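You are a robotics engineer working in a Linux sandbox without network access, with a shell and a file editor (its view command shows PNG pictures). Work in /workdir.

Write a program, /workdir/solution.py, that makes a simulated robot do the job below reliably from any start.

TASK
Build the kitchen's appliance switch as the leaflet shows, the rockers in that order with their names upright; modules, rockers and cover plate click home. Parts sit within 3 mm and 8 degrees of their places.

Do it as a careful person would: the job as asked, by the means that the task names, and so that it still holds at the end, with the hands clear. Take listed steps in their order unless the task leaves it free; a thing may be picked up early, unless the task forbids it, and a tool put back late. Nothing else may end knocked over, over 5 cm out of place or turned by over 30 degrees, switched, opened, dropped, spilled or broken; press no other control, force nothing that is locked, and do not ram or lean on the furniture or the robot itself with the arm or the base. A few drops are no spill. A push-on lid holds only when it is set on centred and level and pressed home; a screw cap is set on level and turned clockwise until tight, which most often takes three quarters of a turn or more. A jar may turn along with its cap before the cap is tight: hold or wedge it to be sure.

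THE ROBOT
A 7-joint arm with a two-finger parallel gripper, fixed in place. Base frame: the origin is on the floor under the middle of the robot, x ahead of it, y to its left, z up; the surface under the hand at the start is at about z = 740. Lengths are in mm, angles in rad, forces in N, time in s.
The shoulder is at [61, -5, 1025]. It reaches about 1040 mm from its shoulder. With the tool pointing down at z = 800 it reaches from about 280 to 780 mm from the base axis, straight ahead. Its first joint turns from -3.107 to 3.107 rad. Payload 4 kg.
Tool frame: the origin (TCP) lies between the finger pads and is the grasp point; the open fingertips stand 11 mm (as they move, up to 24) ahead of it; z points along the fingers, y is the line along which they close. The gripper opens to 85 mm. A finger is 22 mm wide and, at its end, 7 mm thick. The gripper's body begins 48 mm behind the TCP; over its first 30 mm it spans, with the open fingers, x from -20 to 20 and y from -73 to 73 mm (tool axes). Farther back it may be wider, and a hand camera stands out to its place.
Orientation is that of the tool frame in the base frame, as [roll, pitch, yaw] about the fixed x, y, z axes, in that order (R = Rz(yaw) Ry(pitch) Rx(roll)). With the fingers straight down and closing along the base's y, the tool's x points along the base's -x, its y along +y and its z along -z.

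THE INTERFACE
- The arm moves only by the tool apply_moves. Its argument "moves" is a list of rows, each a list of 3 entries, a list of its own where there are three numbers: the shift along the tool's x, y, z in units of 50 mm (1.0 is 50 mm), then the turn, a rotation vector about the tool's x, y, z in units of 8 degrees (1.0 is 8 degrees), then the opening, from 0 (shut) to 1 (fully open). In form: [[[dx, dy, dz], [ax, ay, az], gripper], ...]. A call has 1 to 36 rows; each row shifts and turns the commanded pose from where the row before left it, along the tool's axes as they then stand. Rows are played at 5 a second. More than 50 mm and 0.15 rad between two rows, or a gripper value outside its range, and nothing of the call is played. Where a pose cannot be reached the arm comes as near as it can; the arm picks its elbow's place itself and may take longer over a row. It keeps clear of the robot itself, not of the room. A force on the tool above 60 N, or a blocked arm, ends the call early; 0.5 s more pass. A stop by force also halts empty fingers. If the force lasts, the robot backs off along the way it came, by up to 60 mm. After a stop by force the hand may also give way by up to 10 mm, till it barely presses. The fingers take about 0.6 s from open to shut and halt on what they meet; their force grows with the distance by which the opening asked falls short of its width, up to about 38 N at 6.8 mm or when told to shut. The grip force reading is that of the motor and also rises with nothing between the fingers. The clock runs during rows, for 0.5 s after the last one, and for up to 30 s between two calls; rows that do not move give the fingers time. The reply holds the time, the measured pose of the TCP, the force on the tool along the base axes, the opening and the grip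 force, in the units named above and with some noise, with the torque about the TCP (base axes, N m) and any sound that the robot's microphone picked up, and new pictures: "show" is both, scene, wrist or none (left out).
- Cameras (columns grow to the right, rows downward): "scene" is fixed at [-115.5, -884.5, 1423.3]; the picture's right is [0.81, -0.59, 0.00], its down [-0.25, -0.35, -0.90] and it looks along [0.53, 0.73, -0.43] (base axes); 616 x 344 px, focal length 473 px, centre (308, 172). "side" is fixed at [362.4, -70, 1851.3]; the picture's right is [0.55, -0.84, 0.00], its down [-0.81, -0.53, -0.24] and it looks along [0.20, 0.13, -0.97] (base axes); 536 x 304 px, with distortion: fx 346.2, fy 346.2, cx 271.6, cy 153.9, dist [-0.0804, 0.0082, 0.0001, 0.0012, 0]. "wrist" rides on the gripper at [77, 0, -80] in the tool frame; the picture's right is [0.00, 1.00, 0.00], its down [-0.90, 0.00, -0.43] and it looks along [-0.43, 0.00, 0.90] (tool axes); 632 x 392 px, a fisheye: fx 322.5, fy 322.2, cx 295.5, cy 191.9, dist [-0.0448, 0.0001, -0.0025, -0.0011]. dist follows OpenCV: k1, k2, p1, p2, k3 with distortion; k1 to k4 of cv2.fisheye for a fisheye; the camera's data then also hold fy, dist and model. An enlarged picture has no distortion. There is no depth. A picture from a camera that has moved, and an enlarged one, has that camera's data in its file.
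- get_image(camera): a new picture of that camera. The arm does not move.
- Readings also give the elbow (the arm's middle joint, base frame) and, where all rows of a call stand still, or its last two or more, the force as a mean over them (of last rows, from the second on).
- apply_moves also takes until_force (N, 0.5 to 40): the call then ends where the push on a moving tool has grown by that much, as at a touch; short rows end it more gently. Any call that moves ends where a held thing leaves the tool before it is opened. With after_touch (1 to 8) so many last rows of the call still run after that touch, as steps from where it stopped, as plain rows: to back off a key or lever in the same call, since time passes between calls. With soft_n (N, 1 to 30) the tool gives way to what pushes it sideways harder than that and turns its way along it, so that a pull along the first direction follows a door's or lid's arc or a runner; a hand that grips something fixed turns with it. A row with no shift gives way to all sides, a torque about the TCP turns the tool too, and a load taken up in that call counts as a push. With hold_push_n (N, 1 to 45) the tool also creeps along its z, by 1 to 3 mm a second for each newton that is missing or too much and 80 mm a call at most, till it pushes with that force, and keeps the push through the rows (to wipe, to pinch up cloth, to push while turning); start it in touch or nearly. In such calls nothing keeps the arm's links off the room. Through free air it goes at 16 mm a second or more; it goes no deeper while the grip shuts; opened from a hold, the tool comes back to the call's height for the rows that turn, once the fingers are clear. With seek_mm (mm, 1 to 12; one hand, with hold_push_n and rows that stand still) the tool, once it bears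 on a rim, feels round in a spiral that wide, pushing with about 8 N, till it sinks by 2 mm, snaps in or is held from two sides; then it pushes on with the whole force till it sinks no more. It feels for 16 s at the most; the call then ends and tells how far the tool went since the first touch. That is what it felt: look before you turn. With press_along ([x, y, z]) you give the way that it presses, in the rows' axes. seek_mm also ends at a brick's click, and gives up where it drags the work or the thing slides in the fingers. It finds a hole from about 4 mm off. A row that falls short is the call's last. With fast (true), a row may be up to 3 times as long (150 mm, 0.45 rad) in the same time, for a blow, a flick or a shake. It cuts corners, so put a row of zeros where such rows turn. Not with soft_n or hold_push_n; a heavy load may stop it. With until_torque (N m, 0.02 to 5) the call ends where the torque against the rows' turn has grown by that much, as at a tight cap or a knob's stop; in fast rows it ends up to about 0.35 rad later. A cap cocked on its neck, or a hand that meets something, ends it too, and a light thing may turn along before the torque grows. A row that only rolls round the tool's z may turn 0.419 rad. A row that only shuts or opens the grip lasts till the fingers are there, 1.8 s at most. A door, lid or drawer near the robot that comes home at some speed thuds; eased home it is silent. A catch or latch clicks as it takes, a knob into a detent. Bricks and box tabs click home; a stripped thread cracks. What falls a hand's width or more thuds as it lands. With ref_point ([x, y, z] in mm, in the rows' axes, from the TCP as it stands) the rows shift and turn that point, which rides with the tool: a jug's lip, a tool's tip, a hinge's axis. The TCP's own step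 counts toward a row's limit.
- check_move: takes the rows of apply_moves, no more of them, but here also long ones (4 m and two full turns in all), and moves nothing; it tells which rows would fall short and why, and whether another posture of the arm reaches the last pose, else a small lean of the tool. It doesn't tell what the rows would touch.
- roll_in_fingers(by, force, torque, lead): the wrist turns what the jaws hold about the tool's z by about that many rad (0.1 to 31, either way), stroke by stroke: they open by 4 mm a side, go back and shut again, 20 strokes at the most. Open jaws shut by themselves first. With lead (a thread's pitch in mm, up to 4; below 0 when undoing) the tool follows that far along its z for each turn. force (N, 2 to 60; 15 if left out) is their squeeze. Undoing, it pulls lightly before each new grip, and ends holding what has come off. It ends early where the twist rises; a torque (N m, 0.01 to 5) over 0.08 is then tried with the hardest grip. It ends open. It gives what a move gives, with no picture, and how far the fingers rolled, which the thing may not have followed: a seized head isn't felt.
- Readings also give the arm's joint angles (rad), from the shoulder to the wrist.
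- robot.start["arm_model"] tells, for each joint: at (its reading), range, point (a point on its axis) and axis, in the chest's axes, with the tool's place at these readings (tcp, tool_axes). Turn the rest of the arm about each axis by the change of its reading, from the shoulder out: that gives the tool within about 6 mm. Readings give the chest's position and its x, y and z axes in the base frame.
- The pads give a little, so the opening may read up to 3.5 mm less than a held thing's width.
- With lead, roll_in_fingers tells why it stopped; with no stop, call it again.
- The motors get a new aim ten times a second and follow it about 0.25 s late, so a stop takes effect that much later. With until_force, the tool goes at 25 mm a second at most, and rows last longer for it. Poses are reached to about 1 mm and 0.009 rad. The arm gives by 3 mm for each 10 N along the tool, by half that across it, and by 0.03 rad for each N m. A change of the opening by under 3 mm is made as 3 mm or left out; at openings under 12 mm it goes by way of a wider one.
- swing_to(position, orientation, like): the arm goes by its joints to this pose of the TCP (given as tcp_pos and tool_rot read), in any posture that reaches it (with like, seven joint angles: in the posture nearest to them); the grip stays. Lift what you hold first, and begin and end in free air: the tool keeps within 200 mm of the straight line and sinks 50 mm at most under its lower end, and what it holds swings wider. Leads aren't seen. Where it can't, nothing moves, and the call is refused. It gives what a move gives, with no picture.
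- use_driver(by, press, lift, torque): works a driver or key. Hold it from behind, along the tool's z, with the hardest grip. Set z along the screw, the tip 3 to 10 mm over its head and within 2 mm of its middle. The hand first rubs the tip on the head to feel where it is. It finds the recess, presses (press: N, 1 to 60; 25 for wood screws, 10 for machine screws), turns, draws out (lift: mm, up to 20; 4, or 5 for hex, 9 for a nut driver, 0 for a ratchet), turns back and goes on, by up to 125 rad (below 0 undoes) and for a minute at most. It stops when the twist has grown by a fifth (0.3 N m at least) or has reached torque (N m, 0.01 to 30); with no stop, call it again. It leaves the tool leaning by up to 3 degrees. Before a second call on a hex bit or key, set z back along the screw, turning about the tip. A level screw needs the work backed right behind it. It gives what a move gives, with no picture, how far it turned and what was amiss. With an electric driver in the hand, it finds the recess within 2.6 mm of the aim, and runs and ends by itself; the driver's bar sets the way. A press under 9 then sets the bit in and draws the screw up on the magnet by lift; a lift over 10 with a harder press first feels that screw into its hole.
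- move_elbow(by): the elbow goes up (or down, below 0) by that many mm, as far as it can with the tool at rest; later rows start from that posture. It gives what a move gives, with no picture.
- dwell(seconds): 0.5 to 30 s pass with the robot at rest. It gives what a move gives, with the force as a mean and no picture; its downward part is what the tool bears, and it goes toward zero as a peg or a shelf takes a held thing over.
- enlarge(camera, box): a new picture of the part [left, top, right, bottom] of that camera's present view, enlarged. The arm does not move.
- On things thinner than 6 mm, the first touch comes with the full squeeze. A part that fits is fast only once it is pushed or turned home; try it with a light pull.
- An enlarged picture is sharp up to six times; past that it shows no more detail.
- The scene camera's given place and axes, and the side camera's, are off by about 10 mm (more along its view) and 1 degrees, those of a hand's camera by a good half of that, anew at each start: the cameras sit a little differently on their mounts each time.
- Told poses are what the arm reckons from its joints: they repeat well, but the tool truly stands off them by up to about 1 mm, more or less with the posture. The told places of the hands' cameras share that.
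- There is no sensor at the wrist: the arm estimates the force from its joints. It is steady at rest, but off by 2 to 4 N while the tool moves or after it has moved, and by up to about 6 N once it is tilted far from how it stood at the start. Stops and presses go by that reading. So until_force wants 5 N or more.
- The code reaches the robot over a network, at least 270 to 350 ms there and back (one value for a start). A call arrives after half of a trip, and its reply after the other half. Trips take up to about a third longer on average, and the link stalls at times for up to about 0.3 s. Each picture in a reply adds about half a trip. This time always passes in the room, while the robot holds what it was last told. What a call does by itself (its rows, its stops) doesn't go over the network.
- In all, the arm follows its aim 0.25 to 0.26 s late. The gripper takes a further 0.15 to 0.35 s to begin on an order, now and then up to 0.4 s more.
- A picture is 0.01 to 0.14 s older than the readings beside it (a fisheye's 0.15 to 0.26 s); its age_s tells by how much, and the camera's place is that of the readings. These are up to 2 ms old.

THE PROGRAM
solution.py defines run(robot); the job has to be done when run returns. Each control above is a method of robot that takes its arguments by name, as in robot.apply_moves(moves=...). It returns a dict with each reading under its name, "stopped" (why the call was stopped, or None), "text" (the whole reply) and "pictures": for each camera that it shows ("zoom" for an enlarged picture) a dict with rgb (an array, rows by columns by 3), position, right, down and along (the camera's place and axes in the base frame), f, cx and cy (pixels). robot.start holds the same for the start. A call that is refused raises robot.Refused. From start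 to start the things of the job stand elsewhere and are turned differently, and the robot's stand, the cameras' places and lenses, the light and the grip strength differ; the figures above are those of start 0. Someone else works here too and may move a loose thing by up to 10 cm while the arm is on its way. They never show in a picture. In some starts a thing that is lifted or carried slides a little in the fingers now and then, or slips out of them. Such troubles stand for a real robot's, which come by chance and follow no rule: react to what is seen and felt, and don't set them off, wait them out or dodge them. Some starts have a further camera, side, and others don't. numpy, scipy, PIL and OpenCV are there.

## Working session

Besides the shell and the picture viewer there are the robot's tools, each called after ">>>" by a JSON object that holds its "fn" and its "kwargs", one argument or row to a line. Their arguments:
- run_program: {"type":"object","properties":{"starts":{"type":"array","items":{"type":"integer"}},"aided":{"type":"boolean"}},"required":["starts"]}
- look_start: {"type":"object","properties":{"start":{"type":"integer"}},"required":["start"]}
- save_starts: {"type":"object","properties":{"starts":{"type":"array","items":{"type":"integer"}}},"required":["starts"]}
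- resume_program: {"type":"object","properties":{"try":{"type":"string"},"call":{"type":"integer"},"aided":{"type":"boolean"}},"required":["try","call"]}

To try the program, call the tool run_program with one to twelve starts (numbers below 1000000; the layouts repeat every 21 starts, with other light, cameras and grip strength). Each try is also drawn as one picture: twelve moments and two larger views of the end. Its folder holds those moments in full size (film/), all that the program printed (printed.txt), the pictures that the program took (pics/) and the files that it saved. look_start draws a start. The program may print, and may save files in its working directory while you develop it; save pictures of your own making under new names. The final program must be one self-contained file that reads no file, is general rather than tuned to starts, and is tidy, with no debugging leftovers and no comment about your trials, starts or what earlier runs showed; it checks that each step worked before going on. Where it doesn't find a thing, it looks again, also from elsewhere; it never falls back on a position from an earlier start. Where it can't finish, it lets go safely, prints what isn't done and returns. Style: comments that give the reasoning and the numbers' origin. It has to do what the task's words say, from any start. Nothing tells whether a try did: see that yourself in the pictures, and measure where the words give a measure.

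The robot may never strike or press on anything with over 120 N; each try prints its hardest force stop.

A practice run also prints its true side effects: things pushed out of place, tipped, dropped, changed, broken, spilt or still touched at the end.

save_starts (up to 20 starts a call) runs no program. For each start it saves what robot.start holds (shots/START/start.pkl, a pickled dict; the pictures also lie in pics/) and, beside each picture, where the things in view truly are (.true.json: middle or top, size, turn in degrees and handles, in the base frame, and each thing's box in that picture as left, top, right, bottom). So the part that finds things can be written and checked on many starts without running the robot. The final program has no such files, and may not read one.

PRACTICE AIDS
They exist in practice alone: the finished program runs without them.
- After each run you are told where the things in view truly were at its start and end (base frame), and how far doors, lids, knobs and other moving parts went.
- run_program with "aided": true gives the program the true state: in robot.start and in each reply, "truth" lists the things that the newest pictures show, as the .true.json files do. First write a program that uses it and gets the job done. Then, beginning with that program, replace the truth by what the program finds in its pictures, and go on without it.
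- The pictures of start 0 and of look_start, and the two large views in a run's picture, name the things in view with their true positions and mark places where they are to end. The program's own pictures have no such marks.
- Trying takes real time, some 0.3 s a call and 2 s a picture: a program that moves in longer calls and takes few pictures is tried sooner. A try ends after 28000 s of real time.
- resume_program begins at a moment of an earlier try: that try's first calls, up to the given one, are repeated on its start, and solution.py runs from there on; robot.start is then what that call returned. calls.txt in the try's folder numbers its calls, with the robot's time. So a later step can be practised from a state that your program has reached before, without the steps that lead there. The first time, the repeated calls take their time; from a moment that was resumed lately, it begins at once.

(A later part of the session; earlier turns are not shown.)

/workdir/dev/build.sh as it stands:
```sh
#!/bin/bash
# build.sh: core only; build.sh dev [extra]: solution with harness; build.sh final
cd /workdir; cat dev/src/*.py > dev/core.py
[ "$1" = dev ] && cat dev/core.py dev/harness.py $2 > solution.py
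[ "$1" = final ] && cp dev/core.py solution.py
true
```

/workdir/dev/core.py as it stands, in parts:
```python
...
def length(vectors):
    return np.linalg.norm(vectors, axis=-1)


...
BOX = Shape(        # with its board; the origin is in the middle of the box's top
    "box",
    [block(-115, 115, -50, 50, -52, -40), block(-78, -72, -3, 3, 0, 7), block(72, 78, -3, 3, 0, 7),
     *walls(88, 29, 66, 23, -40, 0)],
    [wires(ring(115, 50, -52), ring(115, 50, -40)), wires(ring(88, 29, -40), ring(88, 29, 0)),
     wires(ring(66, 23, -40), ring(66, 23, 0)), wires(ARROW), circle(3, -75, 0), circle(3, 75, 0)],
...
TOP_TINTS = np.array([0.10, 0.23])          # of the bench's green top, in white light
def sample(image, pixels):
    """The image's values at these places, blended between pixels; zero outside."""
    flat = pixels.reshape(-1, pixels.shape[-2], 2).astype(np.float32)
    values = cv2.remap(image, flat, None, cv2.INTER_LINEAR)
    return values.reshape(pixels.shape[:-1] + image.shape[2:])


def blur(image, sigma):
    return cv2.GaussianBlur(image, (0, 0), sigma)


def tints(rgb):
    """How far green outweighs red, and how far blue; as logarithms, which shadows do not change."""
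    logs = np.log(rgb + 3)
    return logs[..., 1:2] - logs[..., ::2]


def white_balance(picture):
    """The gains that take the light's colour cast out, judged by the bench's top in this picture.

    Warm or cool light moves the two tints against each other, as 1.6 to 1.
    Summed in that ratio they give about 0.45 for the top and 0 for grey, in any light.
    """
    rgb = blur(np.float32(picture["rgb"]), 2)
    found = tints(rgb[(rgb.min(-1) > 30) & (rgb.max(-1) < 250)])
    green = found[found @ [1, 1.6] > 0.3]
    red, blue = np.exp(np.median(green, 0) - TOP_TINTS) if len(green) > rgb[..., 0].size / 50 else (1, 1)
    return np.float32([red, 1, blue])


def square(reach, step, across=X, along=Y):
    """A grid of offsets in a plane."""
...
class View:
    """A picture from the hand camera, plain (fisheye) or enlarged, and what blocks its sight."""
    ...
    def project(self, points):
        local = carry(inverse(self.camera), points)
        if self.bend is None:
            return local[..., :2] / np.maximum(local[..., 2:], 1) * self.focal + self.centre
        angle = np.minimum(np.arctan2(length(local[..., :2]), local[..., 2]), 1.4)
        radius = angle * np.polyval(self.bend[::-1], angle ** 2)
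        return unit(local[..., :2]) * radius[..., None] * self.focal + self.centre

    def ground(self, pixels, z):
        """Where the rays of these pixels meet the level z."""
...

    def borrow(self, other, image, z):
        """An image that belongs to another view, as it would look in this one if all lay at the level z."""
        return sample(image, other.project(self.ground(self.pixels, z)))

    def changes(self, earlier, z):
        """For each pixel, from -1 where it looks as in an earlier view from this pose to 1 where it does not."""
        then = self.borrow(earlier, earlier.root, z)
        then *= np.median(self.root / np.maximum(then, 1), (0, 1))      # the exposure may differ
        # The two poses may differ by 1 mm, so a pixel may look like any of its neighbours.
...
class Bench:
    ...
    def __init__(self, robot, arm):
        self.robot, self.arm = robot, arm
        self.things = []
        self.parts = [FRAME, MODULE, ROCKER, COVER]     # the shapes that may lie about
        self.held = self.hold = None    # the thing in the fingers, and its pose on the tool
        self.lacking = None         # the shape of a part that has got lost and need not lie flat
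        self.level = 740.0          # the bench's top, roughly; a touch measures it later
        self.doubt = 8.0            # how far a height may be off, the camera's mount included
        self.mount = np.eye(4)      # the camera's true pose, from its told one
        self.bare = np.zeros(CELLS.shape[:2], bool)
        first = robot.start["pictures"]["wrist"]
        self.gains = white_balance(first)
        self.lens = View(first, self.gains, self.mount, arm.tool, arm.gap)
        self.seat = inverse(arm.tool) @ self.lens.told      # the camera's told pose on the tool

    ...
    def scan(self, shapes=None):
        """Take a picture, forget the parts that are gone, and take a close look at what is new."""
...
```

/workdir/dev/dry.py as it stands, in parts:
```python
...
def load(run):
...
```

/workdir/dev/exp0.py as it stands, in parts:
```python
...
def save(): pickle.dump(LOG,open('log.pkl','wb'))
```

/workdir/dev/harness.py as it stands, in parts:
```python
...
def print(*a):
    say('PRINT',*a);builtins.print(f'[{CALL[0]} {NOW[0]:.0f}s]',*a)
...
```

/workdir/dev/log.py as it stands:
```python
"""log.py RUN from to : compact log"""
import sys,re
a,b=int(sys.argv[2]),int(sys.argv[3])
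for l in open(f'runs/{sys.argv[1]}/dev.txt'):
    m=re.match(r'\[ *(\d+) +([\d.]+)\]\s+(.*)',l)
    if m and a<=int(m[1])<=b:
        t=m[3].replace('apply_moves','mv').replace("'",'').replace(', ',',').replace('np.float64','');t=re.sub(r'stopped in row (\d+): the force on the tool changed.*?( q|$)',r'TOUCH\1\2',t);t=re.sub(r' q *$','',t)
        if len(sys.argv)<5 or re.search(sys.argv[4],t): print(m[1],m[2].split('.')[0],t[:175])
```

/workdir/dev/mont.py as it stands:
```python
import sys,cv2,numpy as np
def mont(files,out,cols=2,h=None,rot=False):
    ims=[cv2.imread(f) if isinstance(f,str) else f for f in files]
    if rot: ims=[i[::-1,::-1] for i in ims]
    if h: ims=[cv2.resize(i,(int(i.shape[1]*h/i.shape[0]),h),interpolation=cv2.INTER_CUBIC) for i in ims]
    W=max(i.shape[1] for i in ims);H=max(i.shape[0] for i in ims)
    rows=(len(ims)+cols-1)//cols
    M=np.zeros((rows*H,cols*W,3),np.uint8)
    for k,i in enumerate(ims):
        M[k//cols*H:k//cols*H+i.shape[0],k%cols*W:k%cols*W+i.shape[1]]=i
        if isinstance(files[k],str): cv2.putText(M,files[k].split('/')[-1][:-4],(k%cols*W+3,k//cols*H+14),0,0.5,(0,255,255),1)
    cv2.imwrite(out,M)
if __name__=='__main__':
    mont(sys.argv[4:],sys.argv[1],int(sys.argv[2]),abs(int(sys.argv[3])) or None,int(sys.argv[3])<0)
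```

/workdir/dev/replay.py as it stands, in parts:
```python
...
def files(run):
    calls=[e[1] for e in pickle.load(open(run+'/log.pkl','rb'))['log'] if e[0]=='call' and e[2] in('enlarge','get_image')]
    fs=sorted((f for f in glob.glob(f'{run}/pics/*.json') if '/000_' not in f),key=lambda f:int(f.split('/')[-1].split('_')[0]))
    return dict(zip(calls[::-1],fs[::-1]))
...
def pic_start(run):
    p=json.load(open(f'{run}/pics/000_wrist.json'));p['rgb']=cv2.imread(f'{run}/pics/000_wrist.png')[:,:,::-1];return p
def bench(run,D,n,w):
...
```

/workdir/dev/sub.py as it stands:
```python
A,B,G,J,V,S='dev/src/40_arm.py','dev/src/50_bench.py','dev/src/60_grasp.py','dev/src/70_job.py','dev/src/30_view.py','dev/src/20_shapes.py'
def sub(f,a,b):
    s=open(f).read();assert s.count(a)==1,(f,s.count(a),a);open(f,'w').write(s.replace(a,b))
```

>>> {"fn": "run_program", "kwargs": {
  "starts": [256,257,258,259],
  "aided": true
}}

```text
start 256: the program ran to its end; ended at 836 s after 471 calls; force stops 0; side effects: none; picture: runs/035_start256/film.png
truly, at the start (base frame, mm): grid frame middle [536.0, 223.0, 744.0], turned 12.0 degrees; switch module middle [746.0, 156.0, 752.0], turned 172.0 degrees; switch module middle [518.0, 320.0, 752.0], turned 11.0 degrees; switch module middle [506.0, 488.0, 752.0], turned 103.0 degrees; switch module middle [731.0, 351.0, 752.0], turned 74.0 degrees; switch module middle [619.0, 406.0, 752.0], turned 130.0 degrees; red hob rocker middle [759.0, 82.0, 746.0], turned -88.0 degrees; orange oven rocker middle [670.0, -110.0, 746.0], turned -139.0 degrees; blue fridge rocker middle [863.0, -296.0, 746.0], turned 86.0 degrees; green washer rocker middle [791.0, -152.0, 746.0], turned -52.0 degrees; yellow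 hood rocker middle [751.0, -5.0, 746.0], turned -153.0 degrees; steel cover plate middle [440.0, 58.0, 750.0], turned 18.0 degrees
truly, at the end (base frame, mm): grid frame middle [650.0, 79.0, 796.0], turned -90.0 degrees; switch module middle [650.0, 129.0, 794.0], turned 90.0 degrees; switch module middle [651.0, 29.0, 794.0], turned -90.0 degrees; switch module middle [650.0, 54.0, 794.0], turned 90.0 degrees; switch module middle [650.0, 104.0, 794.0], turned 90.0 degrees; switch module middle [650.0, 79.0, 794.0], turned 90.0 degrees; red hob rocker middle [650.0, 129.0, 815.0], turned -90.0 degrees; orange oven rocker middle [650.0, 104.0, 815.0], turned -90.0 degrees; blue fridge rocker middle [650.0, 79.0, 815.0], turned -90.0 degrees; green washer rocker middle [650.0, 54.0, 815.0], turned -90.0 degrees; yellow hood rocker middle [651.0, 29.0, 815.0], turned -90.0 degrees; steel cover plate middle [440.0, 58.0, 750.0], turned 18.0 degrees; appliance switch leaflet middle [938.0, 103.0, 873.0], turned -92.0 degrees
[471 836s] stopped
calls 471 t 835.5 cpu 79

start 257: the program ran to its end; ended at 81 s after 33 calls; force stops 0; side effects: none; picture: runs/035_start257/film.png
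truly, at the start (base frame, mm): grid frame middle [502.0, 234.0, 744.0], turned -137.0 degrees; switch module middle [516.0, 359.0, 752.0], turned 90.0 degrees; switch module middle [451.0, 78.0, 752.0], turned -121.0 degrees; switch module middle [822.0, 353.0, 752.0], turned -26.0 degrees; switch module middle [735.0, 127.0, 752.0], turned 45.0 degrees; switch module middle [684.0, 384.0, 752.0], turned -88.0 degrees; red hob rocker middle [679.0, -83.0, 746.0], turned -149.0 degrees; orange oven rocker middle [688.0, -160.0, 746.0], turned -87.0 degrees; blue fridge rocker middle [712.0, -286.0, 746.0], turned 152.0 degrees; green washer rocker middle [705.0, 44.0, 746.0], turned 148.0 degrees; yellow hood rocker middle [592.0, -158.0, 746.0], turned -180.0 degrees; steel cover plate middle [413.0, -106.0, 750.0], turned 99.0 degrees
truly, at the end (base frame, mm): grid frame middle [502.0, 234.0, 744.0], turned -137.0 degrees; switch module middle [516.0, 359.0, 752.0], turned 90.0 degrees; switch module middle [451.0, 78.0, 752.0], turned -121.0 degrees; switch module middle [822.0, 353.0, 752.0], turned -26.0 degrees; switch module middle [735.0, 127.0, 752.0], turned 45.0 degrees; switch module middle [684.0, 384.0, 752.0], turned -88.0 degrees; red hob rocker middle [679.0, -83.0, 746.0], turned -149.0 degrees; orange oven rocker middle [688.0, -160.0, 746.0], turned -87.0 degrees; blue fridge rocker middle [712.0, -286.0, 746.0], turned 152.0 degrees; green washer rocker middle [705.0, 44.0, 746.0], turned 148.0 degrees; yellow hood rocker middle [592.0, -158.0, 746.0], turned -180.0 degrees; steel cover plate middle [413.0, -106.0, 750.0], turned 99.0 degrees
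[32 79s] Giving up: the box is nowhere to be seen.
[33 81s] Not done: frame, modules, rockers, cover.
calls 33 t 81.2 cpu 2

start 258: the program ran to its end; ended at 774 s after 412 calls; force stops 0; side effects: none; picture: runs/035_start258/film.png
truly, at the start (base frame, mm): grid frame middle [485.0, 187.0, 744.0], turned 177.0 degrees; switch module middle [627.0, 425.0, 752.0], turned 172.0 degrees; switch module middle [943.0, 410.0, 752.0], turned 90.0 degrees; switch module middle [746.0, 226.0, 752.0], turned 163.0 degrees; switch module middle [562.0, 463.0, 752.0], turned 3.0 degrees; switch module middle [659.0, 362.0, 752.0], turned 85.0 degrees; red hob rocker middle [767.0, 97.0, 746.0], turned -92.0 degrees; orange oven rocker middle [490.0, 104.0, 746.0], turned 161.0 degrees; blue fridge rocker middle [945.0, -190.0, 746.0], turned 164.0 degrees; green washer rocker middle [767.0, -165.0, 746.0], turned -164.0 degrees; yellow hood rocker middle [733.0, -39.0, 746.0], turned -30.0 degrees; steel cover plate middle [603.0, -257.0, 750.0], turned -94.0 degrees
truly, at the end (base frame, mm): grid frame middle [651.0, 79.0, 796.0], turned 90.0 degrees; switch module middle [651.0, 79.0, 794.0], turned 90.0 degrees; switch module middle [651.0, 29.0, 794.0], turned 90.0 degrees; switch module middle [651.0, 129.0, 794.0], turned 90.0 degrees; switch module middle [651.0, 54.0, 794.0], turned -90.0 degrees; switch module middle [651.0, 104.0, 794.0], turned 90.0 degrees; red hob rocker middle [767.0, 97.0, 746.0], turned -92.0 degrees; orange oven rocker middle [490.0, 104.0, 746.0], turned 161.0 degrees; blue fridge rocker middle [945.0, -190.0, 746.0], turned 164.0 degrees; green washer rocker middle [767.0, -165.0, 746.0], turned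 -164.0 degrees; yellow hood rocker middle [733.0, -39.0, 746.0], turned -30.0 degrees; steel cover plate middle [603.0, -257.0, 750.0], turned -94.0 degrees; appliance switch leaflet middle [919.0, 70.0, 873.0], turned -89.0 degrees
[130 244s] Trying again: the module is no longer where it was.
[231 426s] Trying again: the frame has come off the box.
[298 568s] Trying again: the module must be taken another way.
[412 773s] stopped
calls 412 t 773.4 cpu 138

start 259: the program ran to its end; ended at 873 s after 475 calls; force stops 0; side effects: none; picture: runs/035_start259/film.png
truly, at the start (base frame, mm): grid frame middle [609.0, 347.0, 744.0], turned 162.0 degrees; switch module middle [422.0, 497.0, 752.0], turned -180.0 degrees; switch module middle [699.0, 201.0, 752.0], turned 104.0 degrees; switch module middle [802.0, 468.0, 752.0], turned 121.0 degrees; switch module middle [602.0, 498.0, 752.0], turned -170.0 degrees; switch module middle [689.0, 108.0, 752.0], turned -140.0 degrees; red hob rocker middle [618.0, -105.0, 746.0], turned 73.0 degrees; orange oven rocker middle [695.0, -350.0, 746.0], turned 7.0 degrees; blue fridge rocker middle [639.0, -54.0, 746.0], turned -75.0 degrees; green washer rocker middle [613.0, -294.0, 746.0], turned 20.0 degrees; yellow hood rocker middle [503.0, -255.0, 746.0], turned 31.0 degrees; steel cover plate middle [424.0, -77.0, 750.0], turned -117.0 degrees
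truly, at the end (base frame, mm): grid frame middle [600.0, 80.0, 796.0], turned 90.0 degrees; switch module middle [600.0, 30.0, 794.0], turned 90.0 degrees; switch module middle [600.0, 130.0, 794.0], turned 90.0 degrees; switch module middle [600.0, 55.0, 794.0], turned 90.0 degrees; switch module middle [600.0, 80.0, 794.0], turned 90.0 degrees; switch module middle [600.0, 105.0, 794.0], turned -90.0 degrees; red hob rocker middle [600.0, 130.0, 815.0], turned -90.0 degrees; orange oven rocker middle [600.0, 105.0, 815.0], turned -90.0 degrees; blue fridge rocker middle [600.0, 80.0, 815.0], turned -90.0 degrees; green washer rocker middle [613.0, -294.0, 746.0], turned 20.0 degrees; yellow hood rocker middle [503.0, -255.0, 746.0], turned 31.0 degrees; steel cover plate middle [424.0, -77.0, 750.0], turned -117.0 degrees; appliance switch leaflet middle [862.0, 115.0, 873.0], turned -90.0 degrees
[356 641s] Trying again: the frame has come off the box.
[422 778s] Trying again: the orange rocker is no longer where it was.
[475 873s] stopped
calls 475 t 873.0 cpu 176
```

```bash
cd /workdir; python dev/log.py 035_start257 0 40 | cut -c1-150 | head -30; grep -B8 DROP runs/035_start256/dev.txt | cut -c1-150; python - <<'E'
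import sys;sys.path.insert(0,'dev')
from replay import *
run='runs/035_start257';F=files(run);k=sorted(F)
mont([run+'/pics/000_wrist.png',run+'/pics/000_scene.png']+[F[n][:-5]+'.png' for n in k[:4]],'dev/a.png',3,392)
E
```

```text
1 5 mv 24  tcp [684.6,-0.1,1124.9] F [-0.6,-0.2,1.1] gap 0.0 29.9   q [-0.11,0.45,-0.19,1.12,0.11,1.14,-0.07]
2 5 scan 0 -> 0 0.05
3 9 mv 12  tcp [501.8,441.5,1125.9] F [0.2,0.4,-1.4] gap 0.0 29.4   q [0.55,0.48,-0.43,1.11,0.27,1.16,-0.16]
4 9 scan 0 -> 0 0.04
5 15 mv 23  tcp [500.1,-441.2,1125.2] F [0.6,-0.3,-0.9] gap 0.0 29.1   q [-0.77,0.44,0.03,1.14,-0.02,1.13,0.01]
6 15 scan 0 -> 0 0.04
7 20 mv 18  tcp [569.6,238.3,1128.8] F [-0.6,-1.0,-0.9] gap 0.0 29.2   q [0.25,0.48,-0.35,1.02,0.19,1.46,-0.12]
8 20 scan 0 -> 0 0.04
9 24 mv 12  tcp [569.4,-237.6,1128.7] F [1.7,-1.1,-0.5] gap 0.0 29.5   q [-0.46,0.46,-0.04,1.02,0.02,1.46,-0.01]
10 24 scan 0 -> 0 0.05
11 29 mv 14  tcp [706.0,261.0,1097.7] F [-1.8,0.4,1.3] gap 0.0 29.2   q [0.22,0.49,-0.27,1.3,0.24,0.68,-0.16]
12 29 scan 0 -> 0 0.04
13 33 mv 13  tcp [704.7,-260.8,1098.5] F [3.2,0.9,0.3] gap 0.0 29.6   q [-0.44,0.47,-0.09,1.31,0.08,0.67,-0.05]
14 33 scan 0 -> 0 0.04
15 37 mv 14  tcp [513.3,165.3,1113.0] F [1.0,1.1,0.0] gap 0.0 29.9   q [0.15,0.44,-0.34,1.11,0.14,1.62,-0.11]
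16 37 scan 0 -> 0 0.04
17 41 mv 9  tcp [512.0,-164.1,1113.4] F [1.5,-0.1,-0.4] gap 0.0 29.4   q [-0.42,0.41,-0.12,1.13,0.04,1.6,-0.04]
18 41 scan 0 -> 0 0.05
19 46 mv 18  tcp [225.9,455.7,1113.2] F [0.9,0.0,-1.0] gap 0.0 29.8   q [0.89,0.48,-0.62,1.09,0.28,1.64,-0.21]
20 47 mv 3  tcp [226.4,455.5,1113.3] F [0.8,-0.1,-0.9] gap 0.0 29.0  
21 48 mv 1  tcp [225.3,452.8,1112.2] F [2.3,-0.1,0.3] gap 0.0 29.6  
22 48 scan 0 -> 0 0.04
23 56 mv 28  tcp [225.6,-453.4,1110.7] F [1.0,0.3,0.7] gap 0.0 29.4   q [-1.09,0.41,0.22,1.13,-0.09,1.6,0.07]
24 56 scan 0 -> 0 0.04
25 64 mv 36  tcp [216.2,620.3,1123.3] F [1.4,1.6,-1.6] gap 0.0 29.7   q [1.05,0.55,-0.55,1.04,0.37,1.21,-0.2]
26 65 mv 2  tcp [173.0,634.5,1123.3] F [-0.2,0.8,-2.1] gap 0.0 29.3  
27 65 scan 0 -> 0 0.04
28 74 mv 36  tcp [340.9,-577.6,1123.0] F [1.9,-0.7,-1.5] gap 0.0 29.2   q [-1.08,0.49,0.08,1.06,-0.06,1.16,0.03]
29 76 mv 5  tcp [170.9,-632.7,1122.6] F [1.4,0.8,-0.7] gap 0.0 29.9  
30 77 mv 3  tcp [171.5,-632.4,1123.1] F [1.5,0.7,-0.8] gap 0.0 29.7  
[359  652.0]     apply_moves 2  tcp [650.7, 79.3, 815.4] F [0.1, -0.3, -0.1] gap 65.9 0.2   q 
[360  654.1]     apply_moves 1  tcp [650.4, 79.3, 815.4] F [-0.9, 0.2, 0.7] gap 49.9 40.7   q 
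[361  655.6]     apply_moves 3  tcp [650.7, 80.2, 876.5] F [-2.4, 0.4, 0.2] gap 27.5 2.5  stopped in row 3: the held thing left the tool; the commande
[362  656.6]     apply_moves 1  tcp [650.7, 80.0, 875.7] F [-1.0, 0.4, -2.9] gap 0.0 32.8   q 
[363  658.6]     apply_moves 5  tcp [509.8, -60.3, 875.3] F [-1.8, 0.3, -2.9] gap 0.0 33.0   q 
[364  659.8]     apply_moves 2  tcp [510.3, -60.2, 787.4] F [-0.8, -1.1, -0.4] gap 0.0 32.8   q 
[365  661.5]     apply_moves 1  tcp [509.7, -60.1, 787.2] F [-0.6, 0.7, -1.3] gap 66.6 0.1   q 
[366  663.3]     apply_moves 4  tcp [509.8, -60.1, 877.4] F [-2.9, 1.4, -1.5] gap 66.6 0.1   q 
[366  663.3] DROP work at [510 -60] after 8
```

View /workdir/dev/a.png

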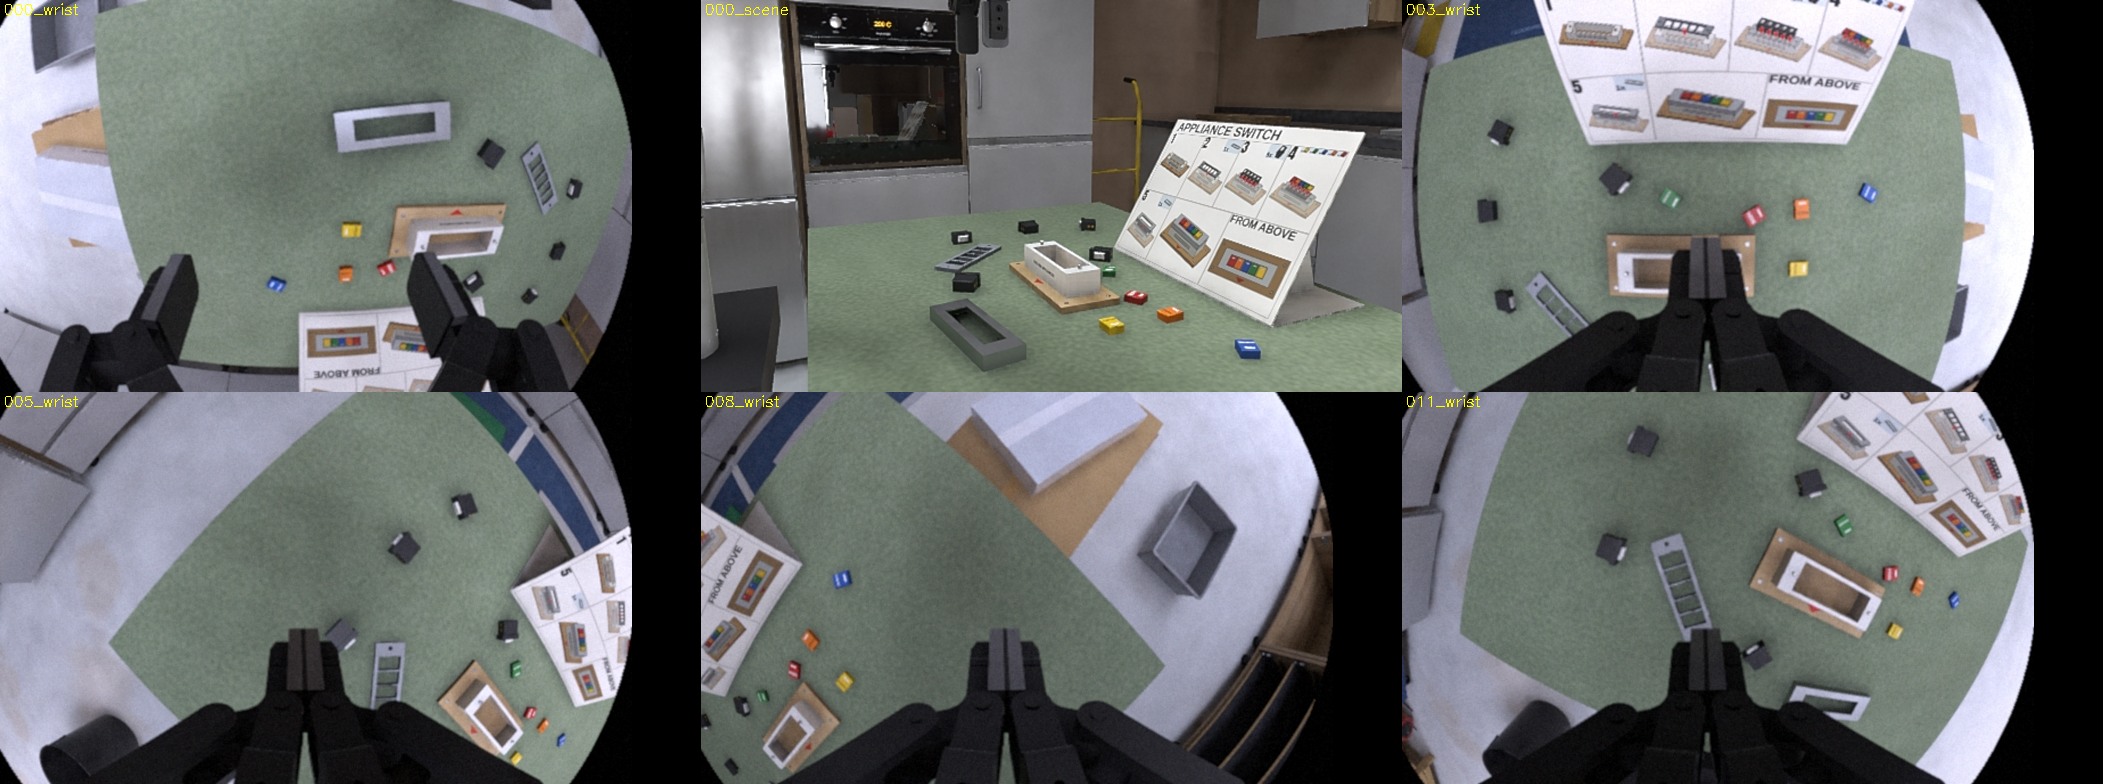

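```bash
cd /workdir; cat > dev/t_257.py <<'E'
import sys;sys.path.insert(0,'dev')
from replay import *
run='runs/035_start257';D=pickle.load(open(run+'/log.pkl','rb'));ims=[]
for e in D['log']:
    if e[0]=='scan' and e[1] in(2,4,8):
        b=bench(run,D,e[1],e[2]);b.recognise=lambda s,p:print('rec',s,p)
        v=b.scan([BOX]);print(b.gains,b.bare.sum(),b.doubt)
        ims+=[v.rgb[:,:,::-1].clip(0,255).astype(np.uint8),cv2.cvtColor(((v.foreign+1)*127).astype(np.uint8),cv2.COLOR_GRAY2BGR)]
mont(ims,'dev/a.png',2,392)
E
python dev/t_257.py
```

```text
[1. 1. 1.] 0 8.0
[1. 1. 1.] 0 8.0
[1. 1. 1.] 0 8.0
```

View /workdir/dev/a.png

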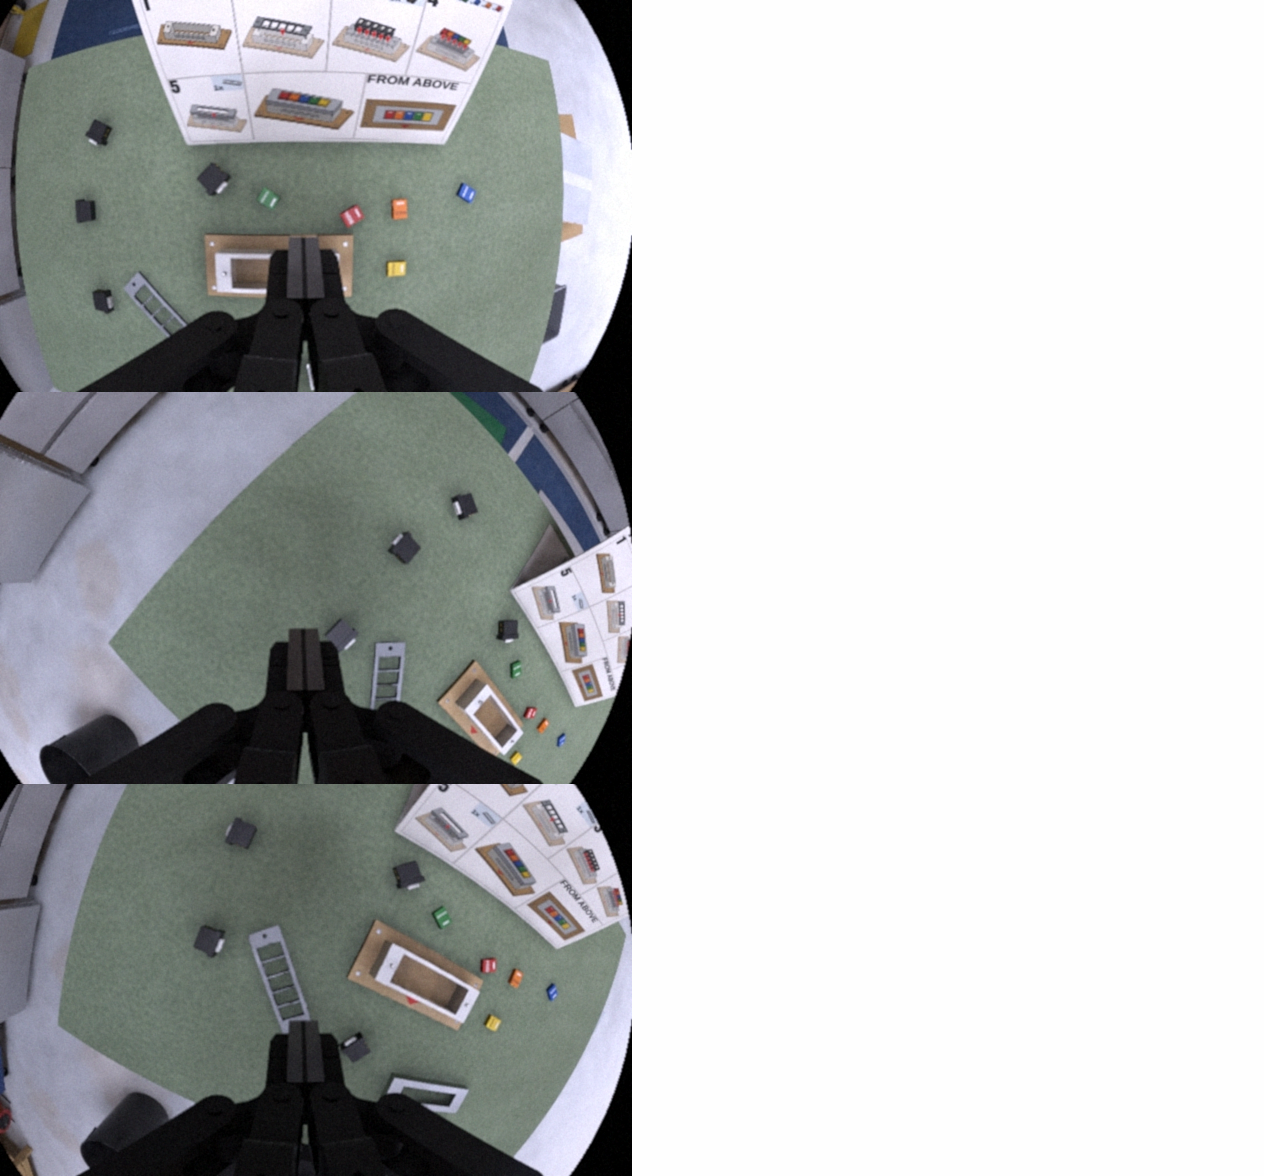

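>>> {"fn": "save_starts", "kwargs": {
  "starts": [300,301,302,303,304,305,306,307,308,309,310,311,312,313,314,315,316,317,318,319]
}}

```text
shots/300: start.pkl, pics/000_scene.true.json, pics/000_wrist.true.json, pics/000_side.true.json
shots/301: start.pkl, pics/000_scene.true.json, pics/000_wrist.true.json, pics/000_side.true.json
shots/302: start.pkl, pics/000_scene.true.json, pics/000_wrist.true.json, pics/000_side.true.json
shots/303: start.pkl, pics/000_scene.true.json, pics/000_wrist.true.json, pics/000_side.true.json
shots/304: start.pkl, pics/000_scene.true.json, pics/000_wrist.true.json, pics/000_side.true.json
shots/305: start.pkl, pics/000_scene.true.json, pics/000_wrist.true.json, pics/000_side.true.json
shots/306: start.pkl, pics/000_scene.true.json, pics/000_wrist.true.json, pics/000_side.true.json
shots/307: start.pkl, pics/000_scene.true.json, pics/000_wrist.true.json, pics/000_side.true.json
shots/308: start.pkl, pics/000_scene.true.json, pics/000_wrist.true.json, pics/000_side.true.json
shots/309: start.pkl, pics/000_scene.true.json, pics/000_wrist.true.json, pics/000_side.true.json
shots/310: start.pkl, pics/000_scene.true.json, pics/000_wrist.true.json, pics/000_side.true.json
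shots/311: start.pkl, pics/000_scene.true.json, pics/000_wrist.true.json, pics/000_side.true.json
shots/312: start.pkl, pics/000_scene.true.json, pics/000_wrist.true.json, pics/000_side.true.json
shots/313: start.pkl, pics/000_scene.true.json, pics/000_wrist.true.json, pics/000_side.true.json
shots/314: start.pkl, pics/000_scene.true.json, pics/000_wrist.true.json, pics/000_side.true.json
shots/315: start.pkl, pics/000_scene.true.json, pics/000_wrist.true.json, pics/000_side.true.json
shots/316: start.pkl, pics/000_scene.true.json, pics/000_wrist.true.json, pics/000_side.true.json
shots/317: start.pkl, pics/000_scene.true.json, pics/000_wrist.true.json, pics/000_side.true.json
shots/318: start.pkl, pics/000_scene.true.json, pics/000_wrist.true.json, pics/000_side.true.json
shots/319: start.pkl, pics/000_scene.true.json, pics/000_wrist.true.json, pics/000_side.true.json
```

```bash
cd /workdir; ls shots | tr '\n' ' '; ls shots/300 shots/300/pics; df -h . | tail -1
```

```text
0 1 10 100 101 102 103 104 105 106 107 108 109 11 110 111 112 113 114 115 116 117 118 119 12 120 121 122 123 124 125 126 127 128 129 13 130 131 132 133 134 135 136 137 138 139 14 140 141 142 143 144 145 146 147 148 149 15 150 151 152 153 154 155 156 157 158 159 16 160 161 162 163 164 165 166 167 168 169 17 170 171 172 173 174 175 176 177 178 179 18 180 181 182 183 184 185 186 187 188 189 19 190 191 192 193 194 195 196 197 198 199 2 20 21 22 23 3 300 301 302 303 304 305 306 307 308 309 310 311 312 313 314 315 316 317 318 319 4 5 6 7 8 9 shots/300:
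pics
start.pkl

shots/300/pics:
000_scene.json
000_scene.png
000_scene.true.json
000_side.json
000_side.png
000_side.true.json
000_wrist.json
000_wrist.png
000_wrist.true.json
/dev/vda        252G   11G   71G  14% /
```

>>> {"fn": "save_starts", "kwargs": {
  "starts": [320,321,322,323,324,325,326,327,328,329,330,331,332,333,334,335,336,337,338,339]
}}

```text
shots/320: start.pkl, pics/000_scene.true.json, pics/000_wrist.true.json, pics/000_side.true.json
shots/321: start.pkl, pics/000_scene.true.json, pics/000_wrist.true.json, pics/000_side.true.json
shots/322: start.pkl, pics/000_scene.true.json, pics/000_wrist.true.json, pics/000_side.true.json
shots/323: start.pkl, pics/000_scene.true.json, pics/000_wrist.true.json, pics/000_side.true.json
shots/324: start.pkl, pics/000_scene.true.json, pics/000_wrist.true.json, pics/000_side.true.json
shots/325: start.pkl, pics/000_scene.true.json, pics/000_wrist.true.json, pics/000_side.true.json
shots/326: start.pkl, pics/000_scene.true.json, pics/000_wrist.true.json, pics/000_side.true.json
shots/327: start.pkl, pics/000_scene.true.json, pics/000_wrist.true.json, pics/000_side.true.json
shots/328: start.pkl, pics/000_scene.true.json, pics/000_wrist.true.json, pics/000_side.true.json
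shots/329: start.pkl, pics/000_scene.true.json, pics/000_wrist.true.json, pics/000_side.true.json
shots/330: start.pkl, pics/000_scene.true.json, pics/000_wrist.true.json, pics/000_side.true.json
shots/331: start.pkl, pics/000_scene.true.json, pics/000_wrist.true.json, pics/000_side.true.json
shots/332: start.pkl, pics/000_scene.true.json, pics/000_wrist.true.json, pics/000_side.true.json
shots/333: start.pkl, pics/000_scene.true.json, pics/000_wrist.true.json, pics/000_side.true.json
shots/334: start.pkl, pics/000_scene.true.json, pics/000_wrist.true.json, pics/000_side.true.json
shots/335: start.pkl, pics/000_scene.true.json, pics/000_wrist.true.json, pics/000_side.true.json
shots/336: start.pkl, pics/000_scene.true.json, pics/000_wrist.true.json, pics/000_side.true.json
shots/337: start.pkl, pics/000_scene.true.json, pics/000_wrist.true.json, pics/000_side.true.json
shots/338: start.pkl, pics/000_scene.true.json, pics/000_wrist.true.json, pics/000_side.true.json
shots/339: start.pkl, pics/000_scene.true.json, pics/000_wrist.true.json, pics/000_side.true.json
```

>>> {"fn": "save_starts", "kwargs": {
  "starts": [340,341,342,343,344,345,346,347,348,349,350,351,352,353,354,355,356,357,358,359]
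}}

```text
shots/340: start.pkl, pics/000_scene.true.json, pics/000_wrist.true.json, pics/000_side.true.json
shots/341: start.pkl, pics/000_scene.true.json, pics/000_wrist.true.json, pics/000_side.true.json
shots/342: start.pkl, pics/000_scene.true.json, pics/000_wrist.true.json, pics/000_side.true.json
shots/343: start.pkl, pics/000_scene.true.json, pics/000_wrist.true.json, pics/000_side.true.json
shots/344: start.pkl, pics/000_scene.true.json, pics/000_wrist.true.json, pics/000_side.true.json
shots/345: start.pkl, pics/000_scene.true.json, pics/000_wrist.true.json, pics/000_side.true.json
shots/346: start.pkl, pics/000_scene.true.json, pics/000_wrist.true.json, pics/000_side.true.json
shots/347: start.pkl, pics/000_scene.true.json, pics/000_wrist.true.json, pics/000_side.true.json
shots/348: start.pkl, pics/000_scene.true.json, pics/000_wrist.true.json, pics/000_side.true.json
shots/349: start.pkl, pics/000_scene.true.json, pics/000_wrist.true.json, pics/000_side.true.json
shots/350: start.pkl, pics/000_scene.true.json, pics/000_wrist.true.json, pics/000_side.true.json
shots/351: start.pkl, pics/000_scene.true.json, pics/000_wrist.true.json, pics/000_side.true.json
shots/352: start.pkl, pics/000_scene.true.json, pics/000_wrist.true.json, pics/000_side.true.json
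shots/353: start.pkl, pics/000_scene.true.json, pics/000_wrist.true.json, pics/000_side.true.json
shots/354: start.pkl, pics/000_scene.true.json, pics/000_wrist.true.json, pics/000_side.true.json
shots/355: start.pkl, pics/000_scene.true.json, pics/000_wrist.true.json, pics/000_side.true.json
shots/356: start.pkl, pics/000_scene.true.json, pics/000_wrist.true.json, pics/000_side.true.json
shots/357: start.pkl, pics/000_scene.true.json, pics/000_wrist.true.json, pics/000_side.true.json
shots/358: start.pkl, pics/000_scene.true.json, pics/000_wrist.true.json, pics/000_side.true.json
start 359: the simulator could not run this start; take another
```

>>> {"fn": "save_starts", "kwargs": {
  "starts": [360,361,362,363,364,365,366,367,368,369,370,371,372,373,374,375,376,377,378,379]
}}

```text
shots/360: start.pkl, pics/000_scene.true.json, pics/000_wrist.true.json, pics/000_side.true.json
shots/361: start.pkl, pics/000_scene.true.json, pics/000_wrist.true.json, pics/000_side.true.json
shots/362: start.pkl, pics/000_scene.true.json, pics/000_wrist.true.json, pics/000_side.true.json
shots/363: start.pkl, pics/000_scene.true.json, pics/000_wrist.true.json, pics/000_side.true.json
shots/364: start.pkl, pics/000_scene.true.json, pics/000_wrist.true.json, pics/000_side.true.json
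shots/365: start.pkl, pics/000_scene.true.json, pics/000_wrist.true.json, pics/000_side.true.json
shots/366: start.pkl, pics/000_scene.true.json, pics/000_wrist.true.json, pics/000_side.true.json
shots/367: start.pkl, pics/000_scene.true.json, pics/000_wrist.true.json, pics/000_side.true.json
shots/368: start.pkl, pics/000_scene.true.json, pics/000_wrist.true.json, pics/000_side.true.json
shots/369: start.pkl, pics/000_scene.true.json, pics/000_wrist.true.json, pics/000_side.true.json
shots/370: start.pkl, pics/000_scene.true.json, pics/000_wrist.true.json, pics/000_side.true.json
shots/371: start.pkl, pics/000_scene.true.json, pics/000_wrist.true.json, pics/000_side.true.json
shots/372: start.pkl, pics/000_scene.true.json, pics/000_wrist.true.json, pics/000_side.true.json
shots/373: start.pkl, pics/000_scene.true.json, pics/000_wrist.true.json, pics/000_side.true.json
shots/374: start.pkl, pics/000_scene.true.json, pics/000_wrist.true.json, pics/000_side.true.json
shots/375: start.pkl, pics/000_scene.true.json, pics/000_wrist.true.json, pics/000_side.true.json
shots/376: start.pkl, pics/000_scene.true.json, pics/000_wrist.true.json, pics/000_side.true.json
shots/377: start.pkl, pics/000_scene.true.json, pics/000_wrist.true.json, pics/000_side.true.json
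shots/378: start.pkl, pics/000_scene.true.json, pics/000_wrist.true.json, pics/000_side.true.json
shots/379: start.pkl, pics/000_scene.true.json, pics/000_wrist.true.json, pics/000_side.true.json
```

>>> {"fn": "save_starts", "kwargs": {
  "starts": [380,381,382,383,384,385,386,387,388,389,390,391,392,393,394,395,396,397,398,399]
}}

```text
shots/380: start.pkl, pics/000_scene.true.json, pics/000_wrist.true.json, pics/000_side.true.json
shots/381: start.pkl, pics/000_scene.true.json, pics/000_wrist.true.json, pics/000_side.true.json
shots/382: start.pkl, pics/000_scene.true.json, pics/000_wrist.true.json, pics/000_side.true.json
shots/383: start.pkl, pics/000_scene.true.json, pics/000_wrist.true.json, pics/000_side.true.json
shots/384: start.pkl, pics/000_scene.true.json, pics/000_wrist.true.json, pics/000_side.true.json
shots/385: start.pkl, pics/000_scene.true.json, pics/000_wrist.true.json, pics/000_side.true.json
shots/386: start.pkl, pics/000_scene.true.json, pics/000_wrist.true.json, pics/000_side.true.json
shots/387: start.pkl, pics/000_scene.true.json, pics/000_wrist.true.json, pics/000_side.true.json
shots/388: start.pkl, pics/000_scene.true.json, pics/000_wrist.true.json, pics/000_side.true.json
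shots/389: start.pkl, pics/000_scene.true.json, pics/000_wrist.true.json, pics/000_side.true.json
shots/390: start.pkl, pics/000_scene.true.json, pics/000_wrist.true.json, pics/000_side.true.json
shots/391: start.pkl, pics/000_scene.true.json, pics/000_wrist.true.json, pics/000_side.true.json
shots/392: start.pkl, pics/000_scene.true.json, pics/000_wrist.true.json, pics/000_side.true.json
shots/393: start.pkl, pics/000_scene.true.json, pics/000_wrist.true.json, pics/000_side.true.json
shots/394: start.pkl, pics/000_scene.true.json, pics/000_wrist.true.json, pics/000_side.true.json
shots/395: start.pkl, pics/000_scene.true.json, pics/000_wrist.true.json, pics/000_side.true.json
shots/396: start.pkl, pics/000_scene.true.json, pics/000_wrist.true.json, pics/000_side.true.json
shots/397: start.pkl, pics/000_scene.true.json, pics/000_wrist.true.json, pics/000_side.true.json
shots/398: start.pkl, pics/000_scene.true.json, pics/000_wrist.true.json, pics/000_side.true.json
shots/399: start.pkl, pics/000_scene.true.json, pics/000_wrist.true.json, pics/000_side.true.json
```

```bash
cd /workdir; cat > dev/t_cast.py <<'E'
import sys;sys.path.insert(0,'dev')
from replay import *
def starts():
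    S={}
    for f in glob.glob('shots/*/pics/000_wrist.json')+glob.glob('runs/*/pics/000_wrist.json'):
        d=f.split('/')[1];n=int(d.split('start')[-1]) 
        S.setdefault(n,'/'.join(f.split('/')[:2]))
    return dict(sorted(S.items()))
if __name__=='__main__':
  rows=[]
  for n,run in starts().items():
    p=pic_start(run);v=View(p,np.ones(3,np.float32),np.eye(4),np.eye(4),85)
    g=v.ground(v.pixels,740);rgb=blur(np.float32(p['rgb']),2)
    ok=(rgb.min(-1)>30)&(rgb.max(-1)<250)
    near=ok&(length(g[...,:2]-v.eye[:2])<400)
    t=tints(rgb[near]);s=t.sum(1);lev=np.percentile(s,75);sel=np.abs(s-lev)<.1
    top=np.median(t[sel],0);old=np.log(white_balance(p))[[0,2]]+TOP_TINTS
    rows.append((n,*top,*old,sel.mean(),near.mean(),np.median(rgb[near][sel][:,1]),v.grain,p['f'],p['position'][2]))
  A=np.array(rows);np.save('dev/cast.npy',A);np.set_printoptions(suppress=True,precision=2,linewidth=150)
  print(len(A));print(np.percentile(A[:,1:],[0,1,5,50,95,99,100],axis=0))
  print('differs',A[length(A[:,1:3]-A[:,3:5])>.03][:,:7])
  s=A[:,1:3]@[1,1.6]
  for name,key in (('magenta',s),('green',-s),('warm',A[:,1]-A[:,2]),('cool',A[:,2]-A[:,1]),('dark',A[:,7]),('bright',-A[:,7]),('grain',-A[:,8]),('share',A[:,5])):
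      o=np.argsort(key)[:5];print(name,A[o,0].astype(int),key[o])
E
python dev/t_cast.py
```

```text
286
[[  -0.19    0.09   -0.19    0.12    0.28    0.36   69.06    0.07  322.5  1079.1 ]
 [  -0.03    0.15   -0.03    0.15    0.38    0.43   93.38    0.08  322.5  1080.79]
 [   0.02    0.17    0.02    0.17    0.45    0.44   98.34    0.08  322.5  1083.95]
 [   0.08    0.24    0.08    0.24    0.77    0.5   119.31    0.1   322.5  1136.95]
 [   0.15    0.31    0.15    0.3     0.88    0.58  149.62    0.13  322.5  1188.  ]
 [   0.18    0.34    0.18    0.34    0.89    0.59  161.01    0.13  322.5  1190.3 ]
 [   0.24    0.37    0.24    0.38    0.93    0.59  209.36    0.14  322.5  1190.3 ]]
differs [[257.     0.09   0.09   0.1    0.23   0.87   0.44]]
magenta [257 309 185 383  20] [0.23 0.36 0.36 0.36 0.37]
green [168 195 243 218 246] [-0.61 -0.57 -0.57 -0.56 -0.56]
warm [ 18 190 376 115 218] [-0.57 -0.39 -0.36 -0.36 -0.33]
cool [116 213 301 257 141] [-0.12 -0.06 -0.03 -0.01  0.  ]
dark [224 339 193 368 346] [69.06 70.59 91.72 93.67 93.92]
bright [376 241 195 171 397] [-209.36 -167.15 -163.79 -160.52 -160.45]
grain [331 334  23 311 169] [-0.14 -0.13 -0.13 -0.13 -0.13]
share [106 233 181 317 358] [0.28 0.34 0.38 0.39 0.39]
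```

```bash
cd /workdir; python - <<'E'
import sys; sys.path.insert(0,'dev')
from sub import *
sub(V,'''def white_balance(picture):
    """The gains that take the light's colour cast out, judged by the bench's top in this picture.

    Warm or cool light moves the two tints against each other, as 1.6 to 1.
    Summed in that ratio they give about 0.45 for the top and 0 for grey, in any light.
    """
    rgb = blur(np.float32(picture["rgb"]), 2)
    found = tints(rgb[(rgb.min(-1) > 30) & (rgb.max(-1) < 250)])
    green = found[found @ [1, 1.6] > 0.3]
    red, blue = np.exp(np.median(green, 0) - TOP_TINTS) if len(green) > rgb[..., 0].size / 50 else (1, 1)
    return np.float32([red, 1, blue])


''','')
sub(V,'''    def borrow(self, other, image, z):
        """An image that belongs to another view, as it would look in this one if all lay at the level z."""
        return sample(image, other.project(self.ground(self.pixels, z)))

    def changes(self, earlier, z):
        """For each pixel, from -1 where it looks as in an earlier view from this pose to 1 where it does not."""
        then = self.borrow(earlier, earlier.root, z)
''','''    def white_balance(self, z):
        """The gains that take out the colour cast of light and camera, judged by the bench's top at this level.

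        Under any cast the top is the greenest large surface below the hand, by about 0.3 over paper or wood.
        """
        rgb = blur(self.rgb, 2)
        below = length(self.ground(self.pixels, z)[..., :2] - self.eye[:2]) < 400
        found = tints(rgb[below & (rgb.min(-1) > 20) & (rgb.max(-1) < 250)])
        top = found[np.abs(found.sum(1) - np.percentile(found.sum(1), 82)) < 0.12]
        return np.float32(np.insert(np.exp(np.median(top, 0) - TOP_TINTS), 1, 1))

    def changes(self, earlier, z):
        """For each pixel, from -1 where it looks as in an earlier view from this pose to 1 where it does not."""
        then = sample(earlier.root, earlier.project(self.ground(self.pixels, z)))
''')
sub(B,'''        first = robot.start["pictures"]["wrist"]
        self.gains = white_balance(first)
        self.lens = View(first, self.gains, self.mount, arm.tool, arm.gap)
''','''        self.lens = View(robot.start["pictures"]["wrist"], 1, self.mount, arm.tool, arm.gap)
        self.gains = self.lens.white_balance(self.level)
''')
E
dev/build.sh; grep -n "borrow\|lens" dev/src/*.py | cut -c1-140; python - <<'E'
import sys;sys.path.insert(0,'dev')
from t_cast import *
A=np.load('dev/cast.npy');S=starts();d=[]
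for r in A:
    p=pic_start(S[int(r[0])]);v=View(p,1,np.eye(4),np.eye(4),85);g=v.white_balance(740)
    new=np.log(g)[[0,2]]+TOP_TINTS;d.append((length(new-r[3:5]).round(3),int(r[0]),new.round(2),r[3:5].round(2)))
print(*sorted(d,key=lambda x:-x[0])[:6],sep='\n');print(v.rgb.dtype)
mont([S[n]+'/pics/000_wrist.png' for n in (106,233,376,339,18,116,331,168)],'dev/a.png',4,300)
E
```

```text
dev/src/50_bench.py:49:        self.lens = View(robot.start["pictures"]["wrist"], 1, self.mount, arm.tool, arm.gap)
dev/src/50_bench.py:50:        self.gains = self.lens.white_balance(self.level)
dev/src/50_bench.py:51:        self.seat = inverse(arm.tool) @ self.lens.told      # the camera's told pose on the tool
dev/src/50_bench.py:120:        self.lens.camera = self.arm.tool @ self.seat @ self.mount
dev/src/50_bench.py:121:        pixels = self.lens.project(points)
dev/src/50_bench.py:123:        half = np.clip(0.5 * np.ptp(pixels, axis=0).max() + 10, self.lens.size[0] / 12, self.lens.size[1] / 2 - 1)
dev/src/50_bench.py:124:        centre = np.clip((pixels.min(0) + pixels.max(0)) / 2, half, self.lens.size - half - 1)
(np.float64(0.143), 257, array([0.09, 0.09]), array([0.1 , 0.23]))
(np.float64(0.014), 179, array([0.05, 0.3 ]), array([0.06, 0.29]))
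(np.float64(0.011), 376, array([-0.06,  0.31]), array([-0.05,  0.3 ]))
(np.float64(0.008), 8, array([0.08, 0.2 ]), array([0.08, 0.19]))
(np.float64(0.008), 397, array([0.06, 0.29]), array([0.07, 0.28]))
(np.float64(0.007), 114, array([0.09, 0.26]), array([0.09, 0.25]))
float32
```

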